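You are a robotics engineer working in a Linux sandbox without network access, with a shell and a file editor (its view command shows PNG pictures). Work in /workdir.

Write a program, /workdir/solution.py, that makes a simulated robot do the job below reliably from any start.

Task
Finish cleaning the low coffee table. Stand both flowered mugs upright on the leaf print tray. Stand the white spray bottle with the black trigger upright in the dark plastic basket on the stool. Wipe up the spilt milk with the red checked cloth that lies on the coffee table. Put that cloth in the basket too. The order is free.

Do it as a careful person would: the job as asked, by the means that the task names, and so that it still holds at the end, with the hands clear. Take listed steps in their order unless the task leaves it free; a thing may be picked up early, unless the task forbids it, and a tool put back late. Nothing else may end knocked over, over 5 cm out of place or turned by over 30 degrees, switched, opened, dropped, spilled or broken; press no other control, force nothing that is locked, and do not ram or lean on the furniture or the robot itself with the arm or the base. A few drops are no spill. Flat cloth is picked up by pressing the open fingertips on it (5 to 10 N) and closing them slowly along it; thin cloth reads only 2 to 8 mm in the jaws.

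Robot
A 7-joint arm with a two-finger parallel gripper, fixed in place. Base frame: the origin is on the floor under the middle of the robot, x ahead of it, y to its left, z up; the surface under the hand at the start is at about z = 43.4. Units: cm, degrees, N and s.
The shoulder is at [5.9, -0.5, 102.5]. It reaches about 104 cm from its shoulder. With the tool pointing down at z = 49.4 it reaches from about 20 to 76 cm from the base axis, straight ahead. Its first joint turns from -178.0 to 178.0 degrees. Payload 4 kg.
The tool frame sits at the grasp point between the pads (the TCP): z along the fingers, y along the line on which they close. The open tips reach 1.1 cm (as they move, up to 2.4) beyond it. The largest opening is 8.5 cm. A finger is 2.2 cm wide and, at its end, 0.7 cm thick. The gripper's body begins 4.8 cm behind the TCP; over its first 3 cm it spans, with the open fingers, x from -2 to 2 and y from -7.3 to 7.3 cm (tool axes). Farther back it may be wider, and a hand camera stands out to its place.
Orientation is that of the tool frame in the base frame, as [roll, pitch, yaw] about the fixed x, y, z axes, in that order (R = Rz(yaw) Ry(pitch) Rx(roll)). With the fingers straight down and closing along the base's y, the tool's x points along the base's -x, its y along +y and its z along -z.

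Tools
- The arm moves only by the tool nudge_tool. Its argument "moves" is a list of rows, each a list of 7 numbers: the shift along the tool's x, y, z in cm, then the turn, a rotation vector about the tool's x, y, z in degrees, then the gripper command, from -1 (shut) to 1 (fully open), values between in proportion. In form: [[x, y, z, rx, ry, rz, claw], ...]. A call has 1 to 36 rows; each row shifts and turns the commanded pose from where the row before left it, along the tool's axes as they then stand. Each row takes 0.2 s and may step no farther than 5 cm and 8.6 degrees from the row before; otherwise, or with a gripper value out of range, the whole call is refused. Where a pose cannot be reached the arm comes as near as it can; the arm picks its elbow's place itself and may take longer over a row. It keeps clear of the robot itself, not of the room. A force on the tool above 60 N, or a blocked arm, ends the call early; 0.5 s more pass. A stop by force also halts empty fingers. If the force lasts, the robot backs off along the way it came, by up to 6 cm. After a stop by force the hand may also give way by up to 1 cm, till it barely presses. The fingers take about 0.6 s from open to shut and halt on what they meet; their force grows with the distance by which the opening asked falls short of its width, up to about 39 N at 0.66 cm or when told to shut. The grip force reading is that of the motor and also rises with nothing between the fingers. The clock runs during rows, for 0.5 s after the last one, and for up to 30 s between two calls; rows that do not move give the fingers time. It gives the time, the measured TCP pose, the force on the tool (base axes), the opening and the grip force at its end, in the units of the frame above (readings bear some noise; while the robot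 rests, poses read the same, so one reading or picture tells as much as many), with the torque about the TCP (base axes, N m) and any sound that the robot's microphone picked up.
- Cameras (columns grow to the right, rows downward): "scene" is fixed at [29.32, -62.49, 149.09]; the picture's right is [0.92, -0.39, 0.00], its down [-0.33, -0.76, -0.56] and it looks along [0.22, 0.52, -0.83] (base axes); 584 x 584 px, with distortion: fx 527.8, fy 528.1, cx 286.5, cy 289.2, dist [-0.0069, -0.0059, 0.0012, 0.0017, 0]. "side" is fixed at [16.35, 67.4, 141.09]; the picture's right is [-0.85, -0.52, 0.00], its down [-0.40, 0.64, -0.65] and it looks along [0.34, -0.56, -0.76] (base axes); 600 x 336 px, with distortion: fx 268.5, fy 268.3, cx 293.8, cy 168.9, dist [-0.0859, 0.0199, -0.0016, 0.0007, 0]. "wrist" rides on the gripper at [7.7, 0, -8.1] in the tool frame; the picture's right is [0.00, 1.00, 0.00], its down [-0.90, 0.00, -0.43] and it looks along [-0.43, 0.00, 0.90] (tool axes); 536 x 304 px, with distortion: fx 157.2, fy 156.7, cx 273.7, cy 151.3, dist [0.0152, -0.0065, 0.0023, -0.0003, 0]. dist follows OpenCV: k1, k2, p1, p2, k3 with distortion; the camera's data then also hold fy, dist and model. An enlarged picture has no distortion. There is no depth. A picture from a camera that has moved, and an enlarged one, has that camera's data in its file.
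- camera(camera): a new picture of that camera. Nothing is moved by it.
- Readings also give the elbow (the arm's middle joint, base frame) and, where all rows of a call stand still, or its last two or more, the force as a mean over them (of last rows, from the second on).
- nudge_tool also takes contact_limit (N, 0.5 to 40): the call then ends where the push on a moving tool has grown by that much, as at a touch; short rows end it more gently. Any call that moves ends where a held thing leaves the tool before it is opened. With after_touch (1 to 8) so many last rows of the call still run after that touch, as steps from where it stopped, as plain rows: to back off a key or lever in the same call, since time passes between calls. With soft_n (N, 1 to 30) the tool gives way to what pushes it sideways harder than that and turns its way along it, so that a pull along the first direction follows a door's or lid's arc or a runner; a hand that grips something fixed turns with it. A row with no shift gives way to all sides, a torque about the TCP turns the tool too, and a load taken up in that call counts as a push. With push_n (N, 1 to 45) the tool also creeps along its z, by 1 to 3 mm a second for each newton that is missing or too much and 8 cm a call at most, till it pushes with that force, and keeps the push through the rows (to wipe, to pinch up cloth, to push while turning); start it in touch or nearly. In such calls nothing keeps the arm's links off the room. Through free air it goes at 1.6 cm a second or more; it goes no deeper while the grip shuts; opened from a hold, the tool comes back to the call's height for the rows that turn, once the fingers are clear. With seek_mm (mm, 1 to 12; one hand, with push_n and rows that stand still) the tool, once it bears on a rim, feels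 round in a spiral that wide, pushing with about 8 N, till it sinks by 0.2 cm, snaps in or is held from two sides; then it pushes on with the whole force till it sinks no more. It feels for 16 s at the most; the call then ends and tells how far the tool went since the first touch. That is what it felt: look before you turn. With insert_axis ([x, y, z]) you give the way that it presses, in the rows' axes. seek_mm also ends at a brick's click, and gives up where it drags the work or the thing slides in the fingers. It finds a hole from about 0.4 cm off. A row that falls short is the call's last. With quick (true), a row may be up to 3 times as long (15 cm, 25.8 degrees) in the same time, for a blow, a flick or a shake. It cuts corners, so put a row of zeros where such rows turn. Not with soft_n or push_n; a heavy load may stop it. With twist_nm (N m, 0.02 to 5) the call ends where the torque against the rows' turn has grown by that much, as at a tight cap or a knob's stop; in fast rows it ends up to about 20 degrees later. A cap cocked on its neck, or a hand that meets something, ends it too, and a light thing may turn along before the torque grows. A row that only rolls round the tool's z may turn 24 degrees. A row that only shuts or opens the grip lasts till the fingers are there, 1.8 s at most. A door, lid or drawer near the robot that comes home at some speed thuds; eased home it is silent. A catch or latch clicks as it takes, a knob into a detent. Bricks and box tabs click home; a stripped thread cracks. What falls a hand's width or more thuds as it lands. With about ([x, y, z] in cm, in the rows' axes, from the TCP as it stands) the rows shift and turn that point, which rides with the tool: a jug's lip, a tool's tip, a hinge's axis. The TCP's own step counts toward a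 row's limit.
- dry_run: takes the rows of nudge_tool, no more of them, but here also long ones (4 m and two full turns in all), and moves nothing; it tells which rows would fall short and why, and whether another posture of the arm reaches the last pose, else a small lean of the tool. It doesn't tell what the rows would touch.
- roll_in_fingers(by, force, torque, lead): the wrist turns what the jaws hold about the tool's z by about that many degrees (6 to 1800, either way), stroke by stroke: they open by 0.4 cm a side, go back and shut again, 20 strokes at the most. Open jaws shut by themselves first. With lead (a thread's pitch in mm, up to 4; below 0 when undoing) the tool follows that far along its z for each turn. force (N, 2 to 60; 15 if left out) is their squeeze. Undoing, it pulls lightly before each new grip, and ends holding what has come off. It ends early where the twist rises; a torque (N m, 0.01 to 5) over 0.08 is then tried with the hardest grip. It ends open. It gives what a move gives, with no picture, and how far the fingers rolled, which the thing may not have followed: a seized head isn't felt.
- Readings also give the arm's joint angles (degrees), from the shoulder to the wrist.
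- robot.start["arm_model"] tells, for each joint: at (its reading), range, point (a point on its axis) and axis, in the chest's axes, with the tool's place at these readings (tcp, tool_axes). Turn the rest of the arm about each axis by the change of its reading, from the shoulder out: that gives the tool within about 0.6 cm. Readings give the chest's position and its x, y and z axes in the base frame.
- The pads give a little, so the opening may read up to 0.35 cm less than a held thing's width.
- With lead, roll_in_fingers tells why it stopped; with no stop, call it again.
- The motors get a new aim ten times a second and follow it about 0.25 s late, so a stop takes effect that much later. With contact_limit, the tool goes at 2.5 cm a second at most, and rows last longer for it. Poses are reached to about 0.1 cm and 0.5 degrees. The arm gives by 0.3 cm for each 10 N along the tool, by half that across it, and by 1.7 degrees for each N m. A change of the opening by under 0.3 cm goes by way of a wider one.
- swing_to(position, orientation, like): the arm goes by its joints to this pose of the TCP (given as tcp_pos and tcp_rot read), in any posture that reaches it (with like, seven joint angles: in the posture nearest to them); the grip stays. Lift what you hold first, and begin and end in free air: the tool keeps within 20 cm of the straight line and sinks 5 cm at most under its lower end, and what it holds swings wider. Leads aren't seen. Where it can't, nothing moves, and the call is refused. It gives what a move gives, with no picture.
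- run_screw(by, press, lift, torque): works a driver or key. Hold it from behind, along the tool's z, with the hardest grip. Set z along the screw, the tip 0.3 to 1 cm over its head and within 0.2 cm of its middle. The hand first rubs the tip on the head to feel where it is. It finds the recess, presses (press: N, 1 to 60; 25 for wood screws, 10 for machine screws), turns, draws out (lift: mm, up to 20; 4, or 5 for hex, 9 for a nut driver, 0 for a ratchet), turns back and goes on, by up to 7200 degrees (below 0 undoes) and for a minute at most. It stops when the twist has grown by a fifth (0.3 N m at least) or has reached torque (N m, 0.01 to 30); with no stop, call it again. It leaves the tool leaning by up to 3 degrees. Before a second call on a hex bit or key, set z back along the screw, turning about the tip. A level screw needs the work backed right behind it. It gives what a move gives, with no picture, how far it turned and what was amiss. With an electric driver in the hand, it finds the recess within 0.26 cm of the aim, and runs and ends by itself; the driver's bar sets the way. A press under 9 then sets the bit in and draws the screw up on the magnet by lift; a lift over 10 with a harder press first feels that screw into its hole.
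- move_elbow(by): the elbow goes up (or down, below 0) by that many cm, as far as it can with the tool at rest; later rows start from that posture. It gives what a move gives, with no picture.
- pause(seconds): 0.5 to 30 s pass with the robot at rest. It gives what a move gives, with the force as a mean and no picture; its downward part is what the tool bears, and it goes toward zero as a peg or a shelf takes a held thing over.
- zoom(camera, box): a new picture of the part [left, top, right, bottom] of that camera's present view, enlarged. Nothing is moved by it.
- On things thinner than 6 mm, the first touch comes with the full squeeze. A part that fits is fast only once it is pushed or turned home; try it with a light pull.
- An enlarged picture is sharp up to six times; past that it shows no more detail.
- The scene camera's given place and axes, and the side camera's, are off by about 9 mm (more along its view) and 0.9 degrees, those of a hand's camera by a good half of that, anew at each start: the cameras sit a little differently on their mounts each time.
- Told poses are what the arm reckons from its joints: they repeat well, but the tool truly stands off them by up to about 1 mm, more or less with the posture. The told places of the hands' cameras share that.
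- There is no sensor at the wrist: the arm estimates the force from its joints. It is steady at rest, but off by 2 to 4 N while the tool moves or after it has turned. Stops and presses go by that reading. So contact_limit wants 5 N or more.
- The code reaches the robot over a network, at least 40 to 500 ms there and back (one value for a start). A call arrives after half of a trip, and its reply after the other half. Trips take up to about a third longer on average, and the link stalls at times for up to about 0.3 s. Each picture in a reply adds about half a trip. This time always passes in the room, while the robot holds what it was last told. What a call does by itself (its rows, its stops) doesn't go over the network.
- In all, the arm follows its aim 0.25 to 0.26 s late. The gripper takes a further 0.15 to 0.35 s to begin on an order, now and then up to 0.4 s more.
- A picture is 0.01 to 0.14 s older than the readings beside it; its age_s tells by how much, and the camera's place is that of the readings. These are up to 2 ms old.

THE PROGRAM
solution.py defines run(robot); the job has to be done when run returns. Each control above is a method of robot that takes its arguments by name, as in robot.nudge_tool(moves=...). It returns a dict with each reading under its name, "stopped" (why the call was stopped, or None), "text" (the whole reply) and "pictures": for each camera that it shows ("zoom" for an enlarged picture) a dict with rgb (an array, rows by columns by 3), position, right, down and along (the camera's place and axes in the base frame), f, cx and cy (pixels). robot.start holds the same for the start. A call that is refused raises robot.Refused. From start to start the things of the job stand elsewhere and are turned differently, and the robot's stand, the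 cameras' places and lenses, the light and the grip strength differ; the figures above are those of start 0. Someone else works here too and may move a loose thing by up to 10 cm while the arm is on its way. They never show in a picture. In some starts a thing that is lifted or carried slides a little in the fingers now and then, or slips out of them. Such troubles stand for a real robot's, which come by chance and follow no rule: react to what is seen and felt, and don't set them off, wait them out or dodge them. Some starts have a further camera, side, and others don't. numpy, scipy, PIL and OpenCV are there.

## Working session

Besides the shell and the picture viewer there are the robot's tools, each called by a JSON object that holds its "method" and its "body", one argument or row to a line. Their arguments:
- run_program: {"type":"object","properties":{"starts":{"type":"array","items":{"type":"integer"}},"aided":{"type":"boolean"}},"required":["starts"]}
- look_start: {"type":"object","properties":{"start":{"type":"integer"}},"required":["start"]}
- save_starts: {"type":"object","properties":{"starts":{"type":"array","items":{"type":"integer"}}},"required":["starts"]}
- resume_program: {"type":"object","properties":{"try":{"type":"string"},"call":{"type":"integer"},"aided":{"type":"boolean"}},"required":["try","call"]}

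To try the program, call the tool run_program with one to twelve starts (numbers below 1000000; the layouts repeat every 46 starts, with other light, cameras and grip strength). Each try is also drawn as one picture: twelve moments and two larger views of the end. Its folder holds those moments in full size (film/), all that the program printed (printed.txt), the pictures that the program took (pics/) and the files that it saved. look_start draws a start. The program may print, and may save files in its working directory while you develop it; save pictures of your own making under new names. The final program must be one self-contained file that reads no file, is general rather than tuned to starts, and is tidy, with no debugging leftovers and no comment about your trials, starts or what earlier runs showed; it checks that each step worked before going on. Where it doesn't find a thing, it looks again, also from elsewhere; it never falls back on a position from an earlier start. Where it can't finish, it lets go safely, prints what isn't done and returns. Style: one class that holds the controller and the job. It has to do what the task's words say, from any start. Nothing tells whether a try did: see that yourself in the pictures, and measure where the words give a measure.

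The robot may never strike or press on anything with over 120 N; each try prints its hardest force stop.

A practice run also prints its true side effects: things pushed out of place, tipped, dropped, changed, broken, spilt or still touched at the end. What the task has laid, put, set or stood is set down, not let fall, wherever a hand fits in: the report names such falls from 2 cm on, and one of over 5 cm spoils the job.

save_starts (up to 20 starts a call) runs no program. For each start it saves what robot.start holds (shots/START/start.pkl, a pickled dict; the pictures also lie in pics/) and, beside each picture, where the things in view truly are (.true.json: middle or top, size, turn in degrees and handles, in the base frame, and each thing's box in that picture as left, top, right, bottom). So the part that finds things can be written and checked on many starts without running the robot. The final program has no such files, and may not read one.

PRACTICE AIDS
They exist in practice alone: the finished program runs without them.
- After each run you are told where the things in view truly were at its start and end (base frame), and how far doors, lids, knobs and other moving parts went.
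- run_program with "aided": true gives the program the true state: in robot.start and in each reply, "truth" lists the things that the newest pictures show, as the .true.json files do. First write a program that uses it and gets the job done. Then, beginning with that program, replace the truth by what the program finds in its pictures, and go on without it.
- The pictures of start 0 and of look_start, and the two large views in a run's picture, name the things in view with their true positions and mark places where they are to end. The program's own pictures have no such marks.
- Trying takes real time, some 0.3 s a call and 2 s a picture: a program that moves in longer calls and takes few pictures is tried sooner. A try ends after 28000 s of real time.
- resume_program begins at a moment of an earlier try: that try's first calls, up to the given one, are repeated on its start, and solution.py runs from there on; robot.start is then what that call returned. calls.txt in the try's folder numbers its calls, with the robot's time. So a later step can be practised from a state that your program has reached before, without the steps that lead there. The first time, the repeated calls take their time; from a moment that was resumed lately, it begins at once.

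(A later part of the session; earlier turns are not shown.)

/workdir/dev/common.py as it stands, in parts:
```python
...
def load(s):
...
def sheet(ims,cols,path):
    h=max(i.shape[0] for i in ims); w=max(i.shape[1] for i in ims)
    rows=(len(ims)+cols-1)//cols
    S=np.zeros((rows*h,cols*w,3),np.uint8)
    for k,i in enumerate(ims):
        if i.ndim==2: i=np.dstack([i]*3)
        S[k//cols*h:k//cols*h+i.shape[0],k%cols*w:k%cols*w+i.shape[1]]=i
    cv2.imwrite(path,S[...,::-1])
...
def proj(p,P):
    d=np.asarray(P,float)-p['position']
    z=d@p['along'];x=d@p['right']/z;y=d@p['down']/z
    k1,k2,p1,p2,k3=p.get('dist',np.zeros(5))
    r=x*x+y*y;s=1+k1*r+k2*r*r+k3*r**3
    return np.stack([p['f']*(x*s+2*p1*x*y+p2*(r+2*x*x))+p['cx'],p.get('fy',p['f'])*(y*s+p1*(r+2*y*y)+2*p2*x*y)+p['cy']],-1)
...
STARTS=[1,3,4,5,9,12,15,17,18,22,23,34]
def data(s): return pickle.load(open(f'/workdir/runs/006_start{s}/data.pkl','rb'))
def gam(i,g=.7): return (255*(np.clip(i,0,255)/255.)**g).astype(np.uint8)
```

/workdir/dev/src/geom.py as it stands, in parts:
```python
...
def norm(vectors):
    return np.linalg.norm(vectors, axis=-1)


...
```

```bash
cd /workdir/dev; cat src/aided.py; cat src/devlog.py; cat src/expbase.py; cat common.py; cat show.py zs.py
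```

```text
class Job:
    def __init__(s, robot):
        s.robot=robot; s.reading=robot.start; s.claw=1.0; s.aim=s.measured()
        w=robot.start['pictures']['wrist']; s.cams=robot.start['pictures']
        s.T={}
    def measured(s):
        return pose_of(s.reading['tcp_pos'], Rotation.from_euler('xyz', s.reading['tcp_rot'], degrees=True).as_matrix())
    def follow(s, way, speed=22., turn=40., **kw):
        way=np.array([s.aim,*way]); way[:,3]=np.unwrap(way[:,3],period=360)
        d=np.diff(way,axis=0)
        cost=np.maximum(norm(d[:,:3])/speed,norm(d[:,3:])/turn)/0.2
        run=np.r_[0,np.cumsum(cost+1e-9)]
        n=max(1,int(np.ceil(run[-1])))
        steps=np.ones(n) if speed<5 else np.convolve(np.ones(n),np.ones(3))
        marks=np.r_[0,np.cumsum(steps)]/steps.sum()*run[-1]
        P=np.stack([np.interp(marks,run,c) for c in way.T],-1)
        rows=[]
        for a,b in zip(P,P[1:]):
            A=axes(a)
            rows.append(np.r_[A.T@(b[:3]-a[:3]),Rotation.from_matrix(A.T@axes(b)).as_rotvec(degrees=True),s.claw].tolist())
        for i in range(0,len(rows),36):
            s.reading=s.robot.nudge_tool(moves=rows[i:i+36],**kw)
            if s.reading['stopped']: break
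        m=s.measured()
        s.aim=P[-1] if not s.reading['stopped'] and norm(m[:3]-P[-1,:3])<.3 and norm(wrap(m[3:]-P[-1,3:]))<1 else m
        return s.reading['stopped']
    def travel(s, goal, z, speed=22.):
        z=max(z,min(s.aim[2],goal[2]))
        return s.follow([*arc(raised(s.aim,max(z,s.aim[2])),raised(goal,max(z,goal[2]))),goal],speed)
    def grip(s, w, rows=1, **kw):
        c=2*w/8.5-1
        s.reading=s.robot.nudge_tool(moves=[[0]*6+[float(v)] for v in np.r_[np.linspace(s.claw,c,rows+1)[1:],c,c]],**kw); s.claw=c
        return s.reading['gripper_width']
    def truth(s):
        o=s.robot.camera(camera='wrist'); T={'mug':[]}
        for t in o['truth']:
            c=np.array(t.get('centre',t.get('top')))
            k={'flowered mug':'mug','spray bottle':'bottle','leaf print tray':'tray','plastic basket':'basket','checked cloth':'cloth'}.get(t['name'])
            if not k: continue
            th=SimpleNamespace(kind=k,xy=c[:2],yaw=t.get('yaw',0)+{'bottle':180,'basket':90}.get(k,0),z=t.get('foot_top_z',[43.4])[0],tilt=t.get('tilt',0))
            if k=='mug': th.xy=th.xy-1.95*unit(th.yaw); T[k].append(th)
            else: T[k]=th
        if len(T['mug'])<2: 
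            old=s.T.get('mug',[])
            if len(T['mug'])==1 and old: T['mug'].append(max(old,key=lambda m:norm(m.xy-T['mug'][0].xy)))
            else: T['mug']=old
        s.T.update(T)
        s.robot.note([(t.kind,t.xy.round(1).tolist(),t.z,t.yaw,t.tilt) for t in T['mug']+[v for k,v in T.items() if k!='mug']])
    def peek(s,cam,P,rad):
        c=s.cams[cam];d=np.array(P)-c['position'];z=d@c['along']
        u=np.array([c['f']*(d@c['right'])/z+c['cx'],c['f']*(d@c['down'])/z+c['cy']]);r=rad*c['f']/z;H,W=c['rgb'].shape[:2]
        try: s.robot.zoom(camera=cam,box=[int(max(0,u[0]-r)),int(max(0,u[1]-r)),int(min(W,u[0]+r)),int(min(H,u[1]+r))])
        except s.robot.Refused: pass
    def over(s,xy,z):
        r,a=polar(xy);best=[]
        for lean in range(0,41,4):
            for dr in range(-24,25,2):
                h=pose([*from_polar(r+dr,a),z],a,lean);h[:3]-=axes(h)@HAND_CAMERA
                best.append((abs(lean-12)*.25+abs(dr)+strain(h)+(100 if polar(h)[0]<30 else 0),h))
        s.travel(min(best,key=lambda c:c[0])[1],72)
    def others(s,th): return [p for t in s.T['mug']+[s.T['bottle'],s.T['basket']] if t is not th for p in posts(t)]
    def places(s,th,lean,rel):
        obs=s.others(th);out=[]
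        D=s.T['tray' if th.kind=='mug' else 'basket']
        for side in(1,-1):
            xy=D.xy+side*(6.3 if th.kind=='mug' else 5.2)*unit(D.yaw)
            if th.kind=='mug' and any(norm(m.xy-xy)<8 for m in s.T['mug'] if m is not th): continue
            z=TRAY_FLOOR_Z+5.7 if th.kind=='mug' else BASKET_FLOOR_Z+20.4
            for hd in range(-120,121,10):
                h=pose([*xy,z],polar(xy)[1]+hd,lean);c=strain(h)
                if c==np.inf: continue
                c+=crowding(clearance(h,8.5 if th.kind=='mug' else 5,obs))
                c+=6*max(0,-side*unit(h[3]+rel)@unit(D.yaw))
                out.append((c,h))
        return min(out,key=lambda c:c[0]) if out else (np.inf,None)
    def plan(s,th):
        obs=s.others(th);C=[]
        for lean in range(0,46,5):
            if th.kind=='mug': opts=[(r,0) for r in(-50,-30,-15,0,15,30,50,130,150,165,180,195,210,230)]
            else: opts=[(r,t) for r in(0,180) for t in range(-18,19,1)]
            cand=[]
            for rel,tilt in opts:
                h=pose([*th.xy,th.z+(5.7 if th.kind=='mug' else 20.4)],th.yaw-rel,lean,tilt);c=strain(h)
                if c==np.inf: continue
                c+=crowding(clearance(h,8.5,obs))+lean*.1+abs(tilt)*.5+2*np.sin(np.radians(rel))**2
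                cand.append((c,h,rel))
            for c,h,rel in sorted(cand,key=lambda c:c[0])[:3]:
                C.append((c+s.places(th,lean,rel)[0],h,rel))
        return min(C,key=lambda c:c[0])
    def move(s,kind,xy):
        pick=lambda xy:min(s.T['mug'],key=lambda m:norm(m.xy-xy)) if kind=='mug' else s.T['bottle']
        s.over(xy,81 if kind=='mug' else 90);s.truth()
        for k in range(3):
            th=pick(xy);xy=th.xy
            if th.tilt>10: print('LYING',kind);return True
            c,h,rel=s.plan(th);s.robot.note('plan',round(c,1),h.round(1),rel)
            s.travel(raised(h,h[2]+8),72 if k==0 or kind=='bottle' else 58);s.truth()
            if norm(pick(xy).xy-xy)<.3: break
            print('moved',kind,(pick(xy).xy-xy).round(1))
        s.follow([raised(h,h[2]+4.6)],10)
        if s.follow([h],2.5,contact_limit=12): print('stop on descent',s.aim[2]-h[2])
        s.truth()
        w=s.grip(6.9 if kind=='mug' else 1.5,3 if kind=='mug' else 8);w=s.grip(0);s.truth()
        if kind=='bottle': s.peek('scene',s.aim[:3]-[0,0,5],18)
        def lost(where):
            print('LOST',kind,where,s.reading['stopped'],s.aim.round(1));s.robot.pause(seconds=2);s.truth();s.peek('scene',s.aim[:3]-[0,0,8],22);s.grip(8.5);s.follow([raised(s.aim,max(75,s.aim[2]))]);return False
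        if w<1: return lost('grasp')
        z=h[2]+(11 if kind=='mug' else 15.5)
        if s.follow([raised(h,z)],12): return lost('lift')
        s.truth();th=pick(s.aim[:2]);g=s.places(th,h[4],rel)[1]
        for k in range(3):
            if s.travel(raised(g,z),z,15): return lost('carry')
            s.truth();th=pick(s.aim[:2]);g2=s.places(th,h[4],rel)[1]
            if norm(g2[:2]-g[:2])<.5: break
            print('target moved',kind,(g2-g).round(1));g=g2
        if s.follow([raised(g,g[2]+3)],8): return lost('lower')
        s.truth()
        for k in range(3):
            z0=s.aim[2]
            s.follow([raised(g,g[2]-.6)],1.2,contact_limit=6)
            if s.aim[2]<g[2]+.3 or z0-s.aim[2]<.3: break
        print(kind,'lean',h[4:],'w',w,s.reading['gripper_width'],'touch',round(s.aim[2]-g[2],2))
        s.truth()
        s.grip(8.5 if kind=='mug' else 6,4)
        s.follow([raised(g,g[2]+8)],10);s.claw=1.
        s.over(g[:2],85 if kind=='mug' else 90);s.truth()
        return True
    def work(s):
        a=polar(s.aim)[1];h=pose([*from_polar(55,a),92],a,15)
        s.reading=s.robot.swing_to(position=h[:3].tolist(),orientation=Rotation.from_matrix(axes(h)).as_euler('xyz',degrees=True).tolist(),like=[a,29,0,94,0,42,0]);s.aim=h
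        s.truth()
        for k in range(3):
            if s.move('bottle',s.T['bottle'].xy): break
        for m in list(s.T['mug']):
            for k in range(3):
                if s.move('mug',m.xy if k==0 else s.aim[:2]): break
        cl=[t for t in s.robot.start['truth'] if t['name']=='checked cloth'][0];oc=np.array(cl['own_corners'])[:,:2]
        u=oc[0]+oc[1]-oc[2]-oc[3];u/=norm(u);milk=np.array(cl['centre'][:2])+19.5*u+1.5*turned(u,90)
        s.over(milk,78);s.truth();s.robot.zoom(camera='wrist',box=[194,35,354,195])
        s.over(s.T['cloth'].xy,85);s.truth()
        for k in range(3):
            c=s.T['cloth'].xy;h=pose([*c,50],polar(c)[1])
            s.travel(raised(h,56),72 if k==0 else 56);s.truth()
            if norm(s.T['cloth'].xy-c)>1: print('cloth moved');continue
            s.follow([raised(h,47)],10);s.follow([raised(h,44.3)],2,contact_limit=7)
            w=s.grip(0,16,push_n=8);s.aim=s.measured()
            st=s.follow([raised(h,66)],12);s.truth()
            print('cloth w',w,s.reading['gripper_width'],st)
            if not st and s.reading['gripper_width']>.08: break
            s.grip(8.5)
        best=min((pose([*milk,66],polar(milk)[1],l) for l in range(0,40,5)),key=lambda h:h[4]*.1+strain(pose([*(milk+5*unit(h[3])),46],h[3],h[4])))
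        st=s.travel(best,66,15);s.follow([raised(best,49)],10);s.follow([raised(best,45.7)],2,contact_limit=6)
        th=np.linspace(0,4*360,100);pts=milk+np.minimum(th/(3*360),1)[:,None]*5*unit(th)
        st=s.follow([np.r_[q,s.aim[2:]] for q in [*pts,milk-8*u]],7,push_n=6);print('wipe',best[4],st,s.reading['gripper_width'])
        st=s.follow([raised(s.aim,78)],12);s.truth();s.peek('scene',[*milk,44],15)
        B=s.T['basket'];side=-np.sign((s.T['bottle'].xy-B.xy)@unit(B.yaw));xy=B.xy+side*4.8*unit(B.yaw)
        obs=s.others(None)
        g=min((pose([*xy,53],B.yaw+d,l) for d in(-110,-100,-90,-80,-70,-60,-45,45,60,70,80,90,100,110) for l in range(0,45,5)),key=lambda h:strain(h)+h[4]*.1+crowding(clearance(h,3,obs))+abs(abs(wrap(h[3]-B.yaw))-90)*.05)
        st=s.travel(within_reach(raised(g,78)),78,15);s.truth();s.peek('scene',[*xy,60],24)
        st2=s.follow([raised(g,72),raised(g,58)],8);st3=s.follow([g],2.5,contact_limit=10)
        print('stow',g.round(0),round(clearance(g,3,obs),1),st,st2,st3,s.reading['gripper_width']);s.truth();s.peek('scene',[*xy,55],20)
        s.grip(3,3);s.follow([raised(g,72)],10);s.claw=1.;s.over(B.xy,90);s.truth();s.robot.zoom(camera='wrist',box=[177,16,370,209])
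        for a in(-72,-36,0,36,72)[::1 if s.aim[1]<0 else -1]:
            s.travel(pose([*from_polar(55,a),92],a,15),85);s.truth()
def run(robot):
    spy=Spy(robot)
    try: Job(spy).work()
    finally: spy.close()

import pickle, sys as _sys, time as _time
class Spy:
    def __init__(s, robot):
        s._r = robot; s.start = robot.start; s.Refused = robot.Refused
        s.f = open('log.txt', 'w'); s.D = []; s.last = robot.start; s.n = 0; s.seen = {}
        for c, p in robot.start.get('pictures', {}).items(): s.keep('start_' + c, p, robot.start, c)
    def keep(s, tag, p, o, cam):
        s.D.append(dict(n=s.n, tag=tag, cam=cam, pic=dict(p), reading={k: v for k, v in s.last.items() if k not in ('pictures', 'truth')}, truth=o.get('truth')))
    def note(s, *a):
        print('   #', *a, file=s.f, flush=True)
    def __getattr__(s, name):
        def call(**kw):
            fr = _sys._getframe(1); st = []
            while fr and fr.f_code.co_name != 'run':
                st.append(fr.f_code.co_name); fr = fr.f_back
            tag = '/'.join(st[::-1])
            try: o = getattr(s._r, name)(**kw)
            except s.Refused as e:
                print('REFUSED', name, tag, e, file=s.f, flush=True); raise
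            s.n += 1
            opt = {k: v for k, v in kw.items() if k not in ('moves', 'position', 'orientation', 'like')}
            if 'tcp_pos' in o and name != 'camera':
                s.last = o
                known = ('time', 'tcp_', 'force', 'moment', 'gripper_', 'joint', 'elbow', 'chest')
                extra = [l for l in o['text'].split('\n') if not l.startswith(known)]
                print(s.n, tag, len(kw.get('moves', [])), opt or '', 't', o['time'], o['tcp_pos'], o['tcp_rot'], 'F', o['force'], 'w', o['gripper_width'], o['gripper_force'], 'j', [round(j) for j in o['joint angles']], '|'.join(extra), file=s.f, flush=True)
            else:
                print(s.n, tag, name, opt, o['text'][:200] if name == 'dry_run' else '', file=s.f, flush=True)
            for c, p in o.get('pictures', {}).items(): s.keep(tag, p, o, kw.get('camera', c))
            return o
        return call
    def close(s):
        pickle.dump(s.D, open('data.pkl', 'wb'))
class Base(Job):
    def st(s):
        s.truth(); t=s.pick(); return np.r_[t.xy,t.z,t.tilt,s.T['cloth'].xy]
    def views(s,P,r=14): s.peek('scene',P,r);s.peek('side',P,r)
    def begin(s):
        cl=[t for t in s.robot.start['truth'] if t['name']=='checked cloth'][0];oc=np.array(cl['own_corners'])[:,:2]
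        s.c0=c=np.array(cl['centre'][:2]);a=polar(c)[1];h=pose([*from_polar(55,a),85],a,15)
        s.reading=s.robot.swing_to(position=h[:3].tolist(),orientation=Rotation.from_matrix(axes(h)).as_euler('xyz',degrees=True).tolist(),like=[a,29,0,94,0,42,0]);s.aim=h
        s.truth()
        u=oc[0]+oc[1]-oc[2]-oc[3];u/=norm(u);v=turned(u,90);s.u=u;s.v=v
        if norm(s.T['bottle'].xy-c)<18: s.pick=lambda:s.T['bottle'];s.d=u
        else: s.pick=lambda:min(s.T['mug'],key=lambda m:norm(m.xy-c));s.d=v

def run(robot):
    spy=Spy(robot)
    try: Exp(spy).work()
    finally: spy.close()
import pickle, json, numpy as np, cv2, glob, os
def load(s):
    d=pickle.load(open(f'/workdir/shots/{s}/start.pkl','rb'))
    th={}
    for c in d['pictures']:
        t=json.load(open(f'/workdir/shots/{s}/pics/000_{c}.true.json'))['things']
        for x in t:
            key=(x['name'],tuple(x.get('centre',x.get('top'))))
            th[key]=x
    return d,list(th.values())
def sheet(ims,cols,path):
    h=max(i.shape[0] for i in ims); w=max(i.shape[1] for i in ims)
    rows=(len(ims)+cols-1)//cols
    S=np.zeros((rows*h,cols*w,3),np.uint8)
    for k,i in enumerate(ims):
        if i.ndim==2: i=np.dstack([i]*3)
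        S[k//cols*h:k//cols*h+i.shape[0],k%cols*w:k%cols*w+i.shape[1]]=i
    cv2.imwrite(path,S[...,::-1])
def pic(path):
    p=json.load(open(path.replace('.png','.json')))
    for k in('position','right','down','along','dist'):
        if k in p: p[k]=np.array(p[k],float)
    p['rgb']=cv2.imread(path)[...,::-1].copy()
    return p
def proj(p,P):
    d=np.asarray(P,float)-p['position']
    z=d@p['along'];x=d@p['right']/z;y=d@p['down']/z
    k1,k2,p1,p2,k3=p.get('dist',np.zeros(5))
    r=x*x+y*y;s=1+k1*r+k2*r*r+k3*r**3
    return np.stack([p['f']*(x*s+2*p1*x*y+p2*(r+2*x*x))+p['cx'],p.get('fy',p['f'])*(y*s+p1*(r+2*y*y)+2*p2*x*y)+p['cy']],-1)
def rect(p,O,U,V,ur,vr,k=25,grid=True,gamma=0.6):
    u=np.arange(ur[0],ur[1],1/k);v=np.arange(vr[1],vr[0],-1/k)
    P=np.array(O)+u[None,:,None]*np.array(U)+v[:,None,None]*np.array(V)
    q=proj(p,P).astype(np.float32)
    im=cv2.remap(p['rgb'],q[...,0],q[...,1],cv2.INTER_CUBIC)
    im=(255*(im/255.)**gamma).astype(np.uint8)
    if grid:
        for a in range(int(ur[0]),int(ur[1])+1):
            for b in range(int(vr[0]),int(vr[1])+1):
                cv2.circle(im,(int(round((a-ur[0])*k)),int(round((vr[1]-b)*k))),2 if a%5==0 and b%5==0 else 1,(255,0,0) if a%5==0 or b%5==0 else (255,255,0),-1)
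    return im
STARTS=[1,3,4,5,9,12,15,17,18,22,23,34]
def data(s): return pickle.load(open(f'/workdir/runs/006_start{s}/data.pkl','rb'))
def gam(i,g=.7): return (255*(np.clip(i,0,255)/255.)**g).astype(np.uint8)
import sys
from common import *
run=glob.glob(f'/workdir/runs/{sys.argv[1]}*')[0]
fs=sorted(glob.glob(run+'/pics/*.png'))
lo,hi=int(sys.argv[2]),int(sys.argv[3]);w=int(sys.argv[4]) if len(sys.argv)>4 else 450
fs=[f for f in fs if lo<=int(os.path.basename(f).split('_')[0])<=hi]
ims=[]
for f in fs:
    i=cv2.imread(f)[...,::-1];i=cv2.resize(i,None,fx=w/i.shape[1],fy=w/i.shape[1],interpolation=cv2.INTER_AREA)
    i=(255*(i/255.)**0.75).astype(np.uint8)
    cv2.putText(i,os.path.basename(f)[:-4],(3,14),0,.5,(255,255,0),1);ims.append(i)
sheet(ims,int(sys.argv[5]) if len(sys.argv)>5 else 4,'/workdir/dev/a.png')
import sys
from common import *
run=sys.argv[1];starts=sys.argv[2].split(',');w=int(sys.argv[3]);cols=int(sys.argv[4]);sel=eval(sys.argv[5]) if len(sys.argv)>5 else None
pat=sys.argv[6] if len(sys.argv)>6 else 'zoom'
ims=[]
for s in starts:
    fs=sorted(glob.glob(f'/workdir/runs/{run}_start{s}/pics/*{pat}.png'))
    if sel is not None: fs=[fs[k] for k in sel if -len(fs)<=k<len(fs)]
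    for f in fs:
        i=cv2.imread(f)[...,::-1];i=gam(cv2.resize(i,None,fx=w/i.shape[1],fy=w/i.shape[1],interpolation=cv2.INTER_AREA)).copy();cv2.putText(i,s+':'+os.path.basename(f)[:3],(3,14),0,.5,(255,255,0),1);ims.append(i)
sheet(ims,cols,'/workdir/dev/a.png')
```

View /workdir/start0/pics/000_scene.png

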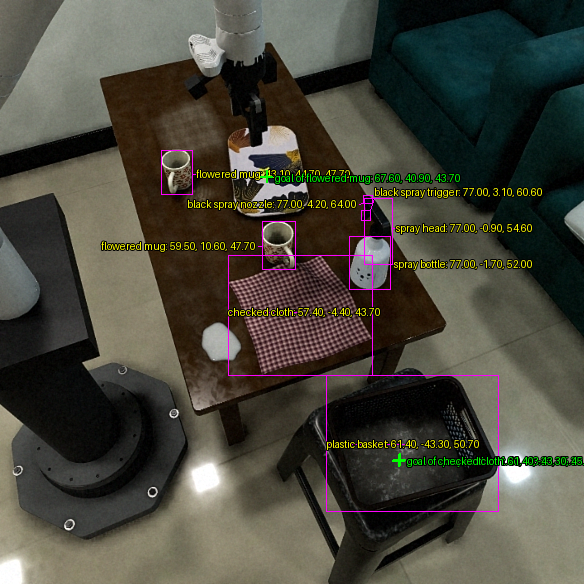

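```bash
cd /workdir/dev; cat > v1.py <<'E'
from common import *
ims=[]
for s in (1,4,15):
    D=data(s)
    print([(d['tag'],d['pic']['rgb'].shape) for d in D][:30] if s==1 else '')
    for d in D:
        if d['tag']=='survey': ims.append(gam(d['pic']['rgb']))
    ims.append(gam([d for d in D if d['tag']=='cal'][2]['pic']['rgb']))
sheet(ims,3,'a.png')
d=data(1)[3]; print({k:v for k,v in d['pic'].items() if k!='rgb'}); print(d['truth'])
E
python3 v1.py
```

```text
[('start_scene', (584, 584, 3)), ('start_wrist', (304, 536, 3)), ('start_side', (336, 600, 3)), ('survey', (304, 536, 3)), ('survey', (304, 536, 3)), ('survey', (304, 536, 3)), ('survey', (304, 536, 3)), ('survey', (304, 536, 3)), ('late_scene', (584, 584, 3)), ('late_side', (336, 600, 3)), ('cal', (306, 536, 3)), ('cal', (306, 536, 3)), ('cal', (306, 536, 3)), ('mug', (306, 536, 3)), ('tray', (306, 536, 3)), ('bottle', (306, 536, 3)), ('cloth', (306, 536, 3)), ('basket', (306, 536, 3))]


{'position': array([ 24.67, -57.39, 101.77]), 'right': array([-0.9517, -0.3071,  0.0035]), 'down': array([-0.3013,  0.9358,  0.1831]), 'along': array([-0.0595,  0.1733, -0.9831]), 'f': 157.2, 'cx': 273.7, 'cy': 151.3, 'fy': 156.7, 'dist': array([ 0.0152, -0.0065,  0.0023, -0.0003,  0.    ]), 'model': 'radial', 'age_s': 0.111}
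[{'name': 'flowered mug', 'centre': [67.3, -17.5, 47.7], 'size': [11.2, 7.3, 8.5], 'yaw': -119.0, 'tilt': 0, 'foot_top_z': [43.4, 51.9], 'handles': [[64.9, -21.8, 48.2]]}, {'name': 'leaf print tray', 'top': [34.0, -20.8, 43.7], 'size': [27.0, 13.6], 'yaw': -87.0}, {'name': 'flowered mug', 'centre': [75.0, 3.1, 47.7], 'size': [11.2, 7.3, 8.5], 'yaw': -157.0, 'tilt': 0, 'foot_top_z': [43.4, 51.9], 'handles': [[70.5, 1.1, 48.2]]}, {'name': 'spray bottle', 'centre': [26.2, 20.0, 52.0], 'size': [8.8, 8.8, 17.2], 'yaw': 90.0, 'tilt': 0, 'foot_top_z': [43.4, 60.6]}, {'name': 'plastic basket', 'top': [47.8, 50.1, 45.3], 'size': [14.6, 21.4], 'yaw': 92.0}, {'name': 'checked cloth', 'centre': [52.8, 15.2, 43.5], 'corners': [[40.3, 28.3, 43.5], [39.9, 2.2, 43.5], [66.2, 1.5, 43.5], [66.6, 27.5, 43.5]], 'top_z': 43.7, 'own_corners': [[66.2, 1.5, 43.5], [66.6, 27.5, 43.5], [40.3, 28.3, 43.5], [39.9, 2.2, 43.5]], 'lies_open': 1.0}, {'name': 'plastic basket', 'centre': [47.8, 50.1, 50.7], 'size': [19.6, 26.4, 11.5], 'yaw': 92.0, 'tilt': 0, 'foot_top_z': [45.0, 56.5], 'handles': [[60.5, 50.5, 55.8], [35.1, 49.8, 55.8]]}]
```

View /workdir/dev/a.png

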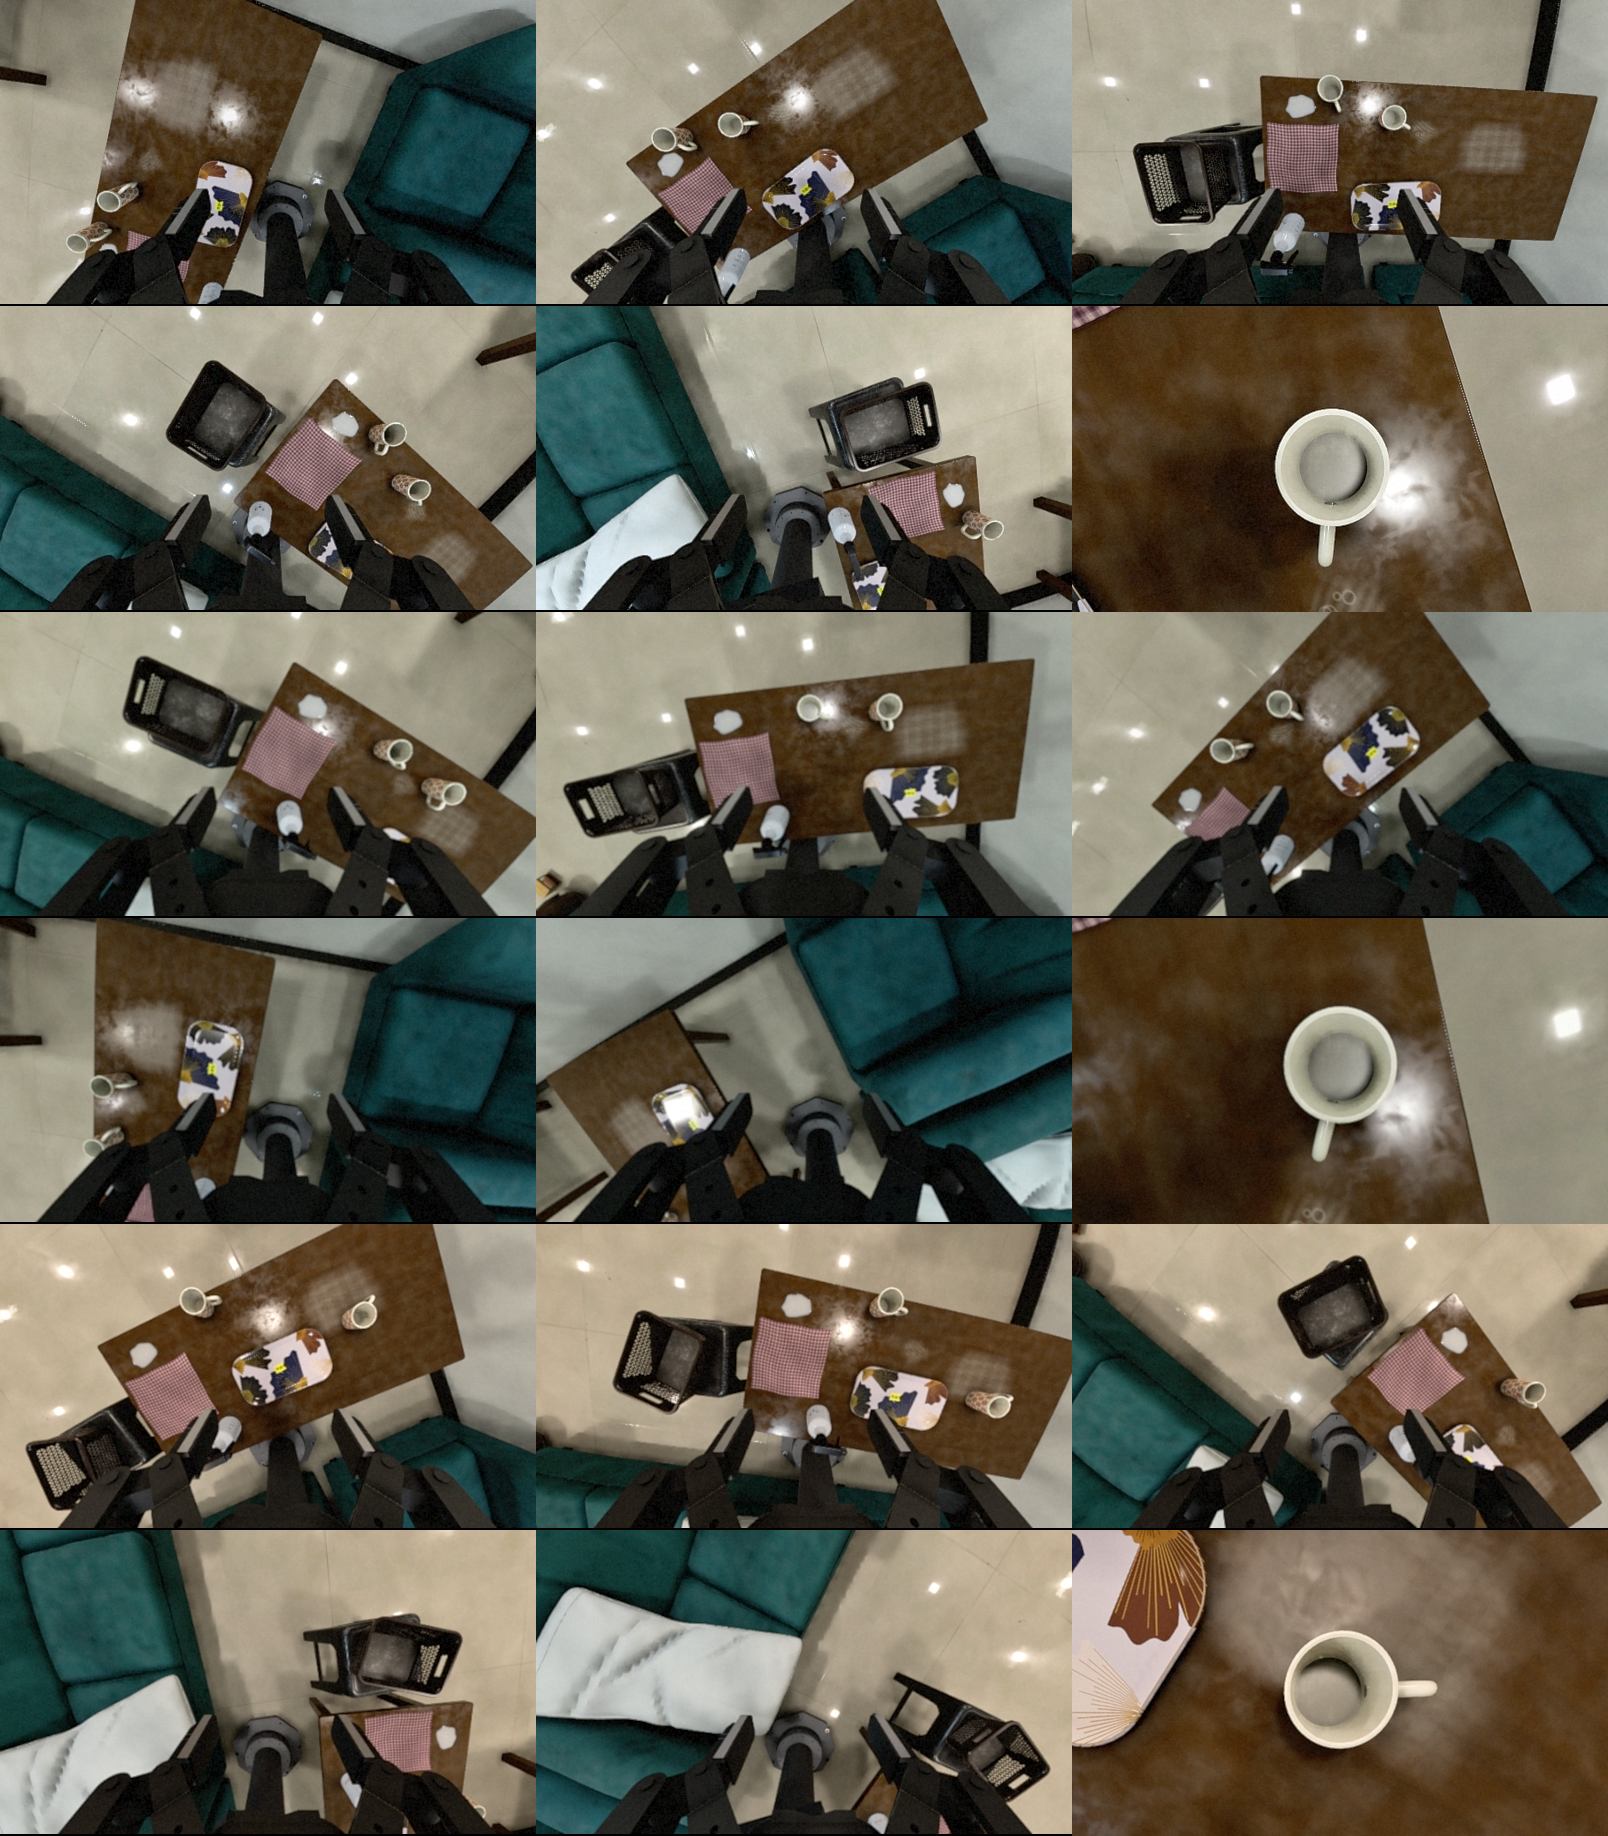

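```bash
cd /workdir/dev; cat >> common.py <<'E'
from types import SimpleNamespace as NS
def U(a): return np.array([np.cos(np.radians(a)),np.sin(np.radians(a))])
def parse(truth):
    T={'mug':[]}
    for t in truth or []:
        c=np.array(t.get('centre',t.get('top')))
        k={'flowered mug':'mug','spray bottle':'bottle','leaf print tray':'tray','plastic basket':'basket','checked cloth':'cloth'}.get(t['name'])
        if not k: continue
        th=NS(kind=k,xy=c[:2],yaw=t.get('yaw',0)+{'bottle':180,'basket':90}.get(k,0),z=t.get('foot_top_z',[43.4])[0],tilt=t.get('tilt',0),raw=t)
        if k=='cloth':
            oc=np.array(t['own_corners'])[:,:2];u=oc[0]+oc[1]-oc[2]-oc[3];th.u=u/np.linalg.norm(u);th.v=np.array([-th.u[1],th.u[0]]);th.milk=th.xy+19.5*th.u+1.5*th.v
        if k=='mug': th.xy=th.xy-1.95*U(th.yaw); T[k].append(th)
        else: T[k]=th
    return T
def truth0(s): return parse(load(s%46)[1])
def rundata(r,s): return pickle.load(open(f'/workdir/runs/{r:03d}_start{s}/data.pkl','rb'))
E
cat > v2.py <<'E'
from common import *
np.set_printoptions(linewidth=200,precision=2,suppress=True)
def samp(ps,P,r=1):
    out=[]
    for p in ps:
        q=proj(p,P)
        if (np.array(P)-p['position'])@p['along']>5 and 10<q[0]<526 and 5<q[1]<180:
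            x,y=int(round(q[0])),int(round(q[1]));out.append(p['rgb'][y-r:y+r+1,x-r:x+r+1].reshape(-1,3).mean(0))
    return np.median(out,0) if out else np.full(3,np.nan)
for s in STARTS:
    D=data(s);T=truth0(s);ps=[d['pic'] for d in D if d['tag']=='survey'];c=T['cloth']
    tab=np.nanmedian([samp(ps,[*(c.xy+a*c.u+b*c.v),43.4],2) for a in(-25,-10,5,20,25) for b in(-20,-35,-50,-90)],0)
    fl=np.nanmedian([samp(ps,[*(c.xy+a*c.u+b*c.v),43.4],2) for a in(40,-45,50) for b in(0,-20,-35,-50,-90)],0)
    fin=np.median([p['rgb'][270:290,120:150].reshape(-1,3).mean(0) for p in ps],0)
    bz=[d['pic'] for d in D if d['tag']=='bottle'];b=T['bottle']
    q=proj(bz[0],[*(b.xy+3*U(b.yaw+90)),55.5]).astype(int);bo=bz[0]['rgb'][q[1]-2:q[1]+3,q[0]-2:q[0]+3].reshape(-1,3).mean(0)
    print(s,'tab',tab.round(),'floor',fl.round(),'cloth',samp(ps,[*c.xy,43.6],6).round(),'milk',samp(ps,[*c.milk,43.6],2).round(),'bottle',bo.round(),'fing',fin.round(),'f',ps[0]['f'],ps[0]['cx'],ps[0]['cy'])
ims=[]
for s in STARTS[:8]:
    D=data(s)
    for t in('tray','bottle','cloth','basket'):
        ims.append(cv2.resize(gam([d['pic']['rgb'] for d in D if d['tag']==t][0]),None,fx=.75,fy=.75,interpolation=cv2.INTER_AREA))
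sheet(ims,4,'a.png')
E
python3 v2.py
```

```text
1 tab [51. 33. 16.] floor [134. 135. 113.] cloth [104.  73.  76.] milk [165. 168. 166.] bottle [171. 177. 183.] fing [7. 6. 5.] f 157.2 273.7 151.3
3 tab [37. 23.  8.] floor [62. 60. 48.] cloth [82. 58. 57.] milk [nan nan nan] bottle [140. 147. 150.] fing [7. 7. 6.] f 157.2 273.7 151.3
4 tab [45. 30. 13.] floor [134. 128. 106.] cloth [111.  80.  81.] milk [167. 171. 166.] bottle [153. 162. 168.] fing [19. 12. 10.] f 157.2 273.7 151.3
5 tab [44. 27. 10.] floor [122. 110.  87.] cloth [85. 55. 52.] milk [157. 152. 142.] bottle [185. 182. 181.] fing [9. 8. 6.] f 157.2 273.7 151.3
9 tab [43. 26. 10.] floor [60. 60. 49.] cloth [95. 67. 67.] milk [nan nan nan] bottle [211. 216. 220.] fing [9. 8. 7.] f 157.2 273.7 151.3
12 tab [43. 28. 14.] floor [94. 94. 79.] cloth [88. 62. 65.] milk [nan nan nan] bottle [179. 187. 195.] fing [6. 6. 5.] f 157.2 273.7 151.3
15 tab [54. 31. 12.] floor [141. 124.  97.] cloth [122.  79.  76.] milk [188. 175. 161.] bottle [213. 203. 197.] fing [4. 4. 4.] f 157.2 273.7 151.3
17 tab [51. 31. 12.] floor [141. 130. 105.] cloth [109.  74.  72.] milk [171. 167. 158.] bottle [176. 177. 179.] fing [10. 10.  8.] f 157.2 273.7 151.3
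18 tab [44. 25. 11.] floor [66. 61. 49.] cloth [94. 60. 60.] milk [nan nan nan] bottle [184. 183. 186.] fing [5. 5. 5.] f 157.2 273.7 151.3
22 tab [49. 35. 20.] floor [36. 36. 35.] cloth [88. 61. 67.] milk [162. 166. 170.] bottle [195. 199. 212.] fing [8. 8. 8.] f 157.2 273.7 151.3
23 tab [46. 29. 15.] floor [108. 101.  80.] cloth [73. 48. 46.] milk [nan nan nan] bottle [172. 171. 168.] fing [9. 9. 7.] f 157.2 273.7 151.3
34 tab [46. 30. 12.] floor [138. 130. 107.] cloth [107.  73.  75.] milk [167. 167. 162.] bottle [160. 165. 171.] fing [7. 6. 6.] f 157.2 273.7 151.3
```

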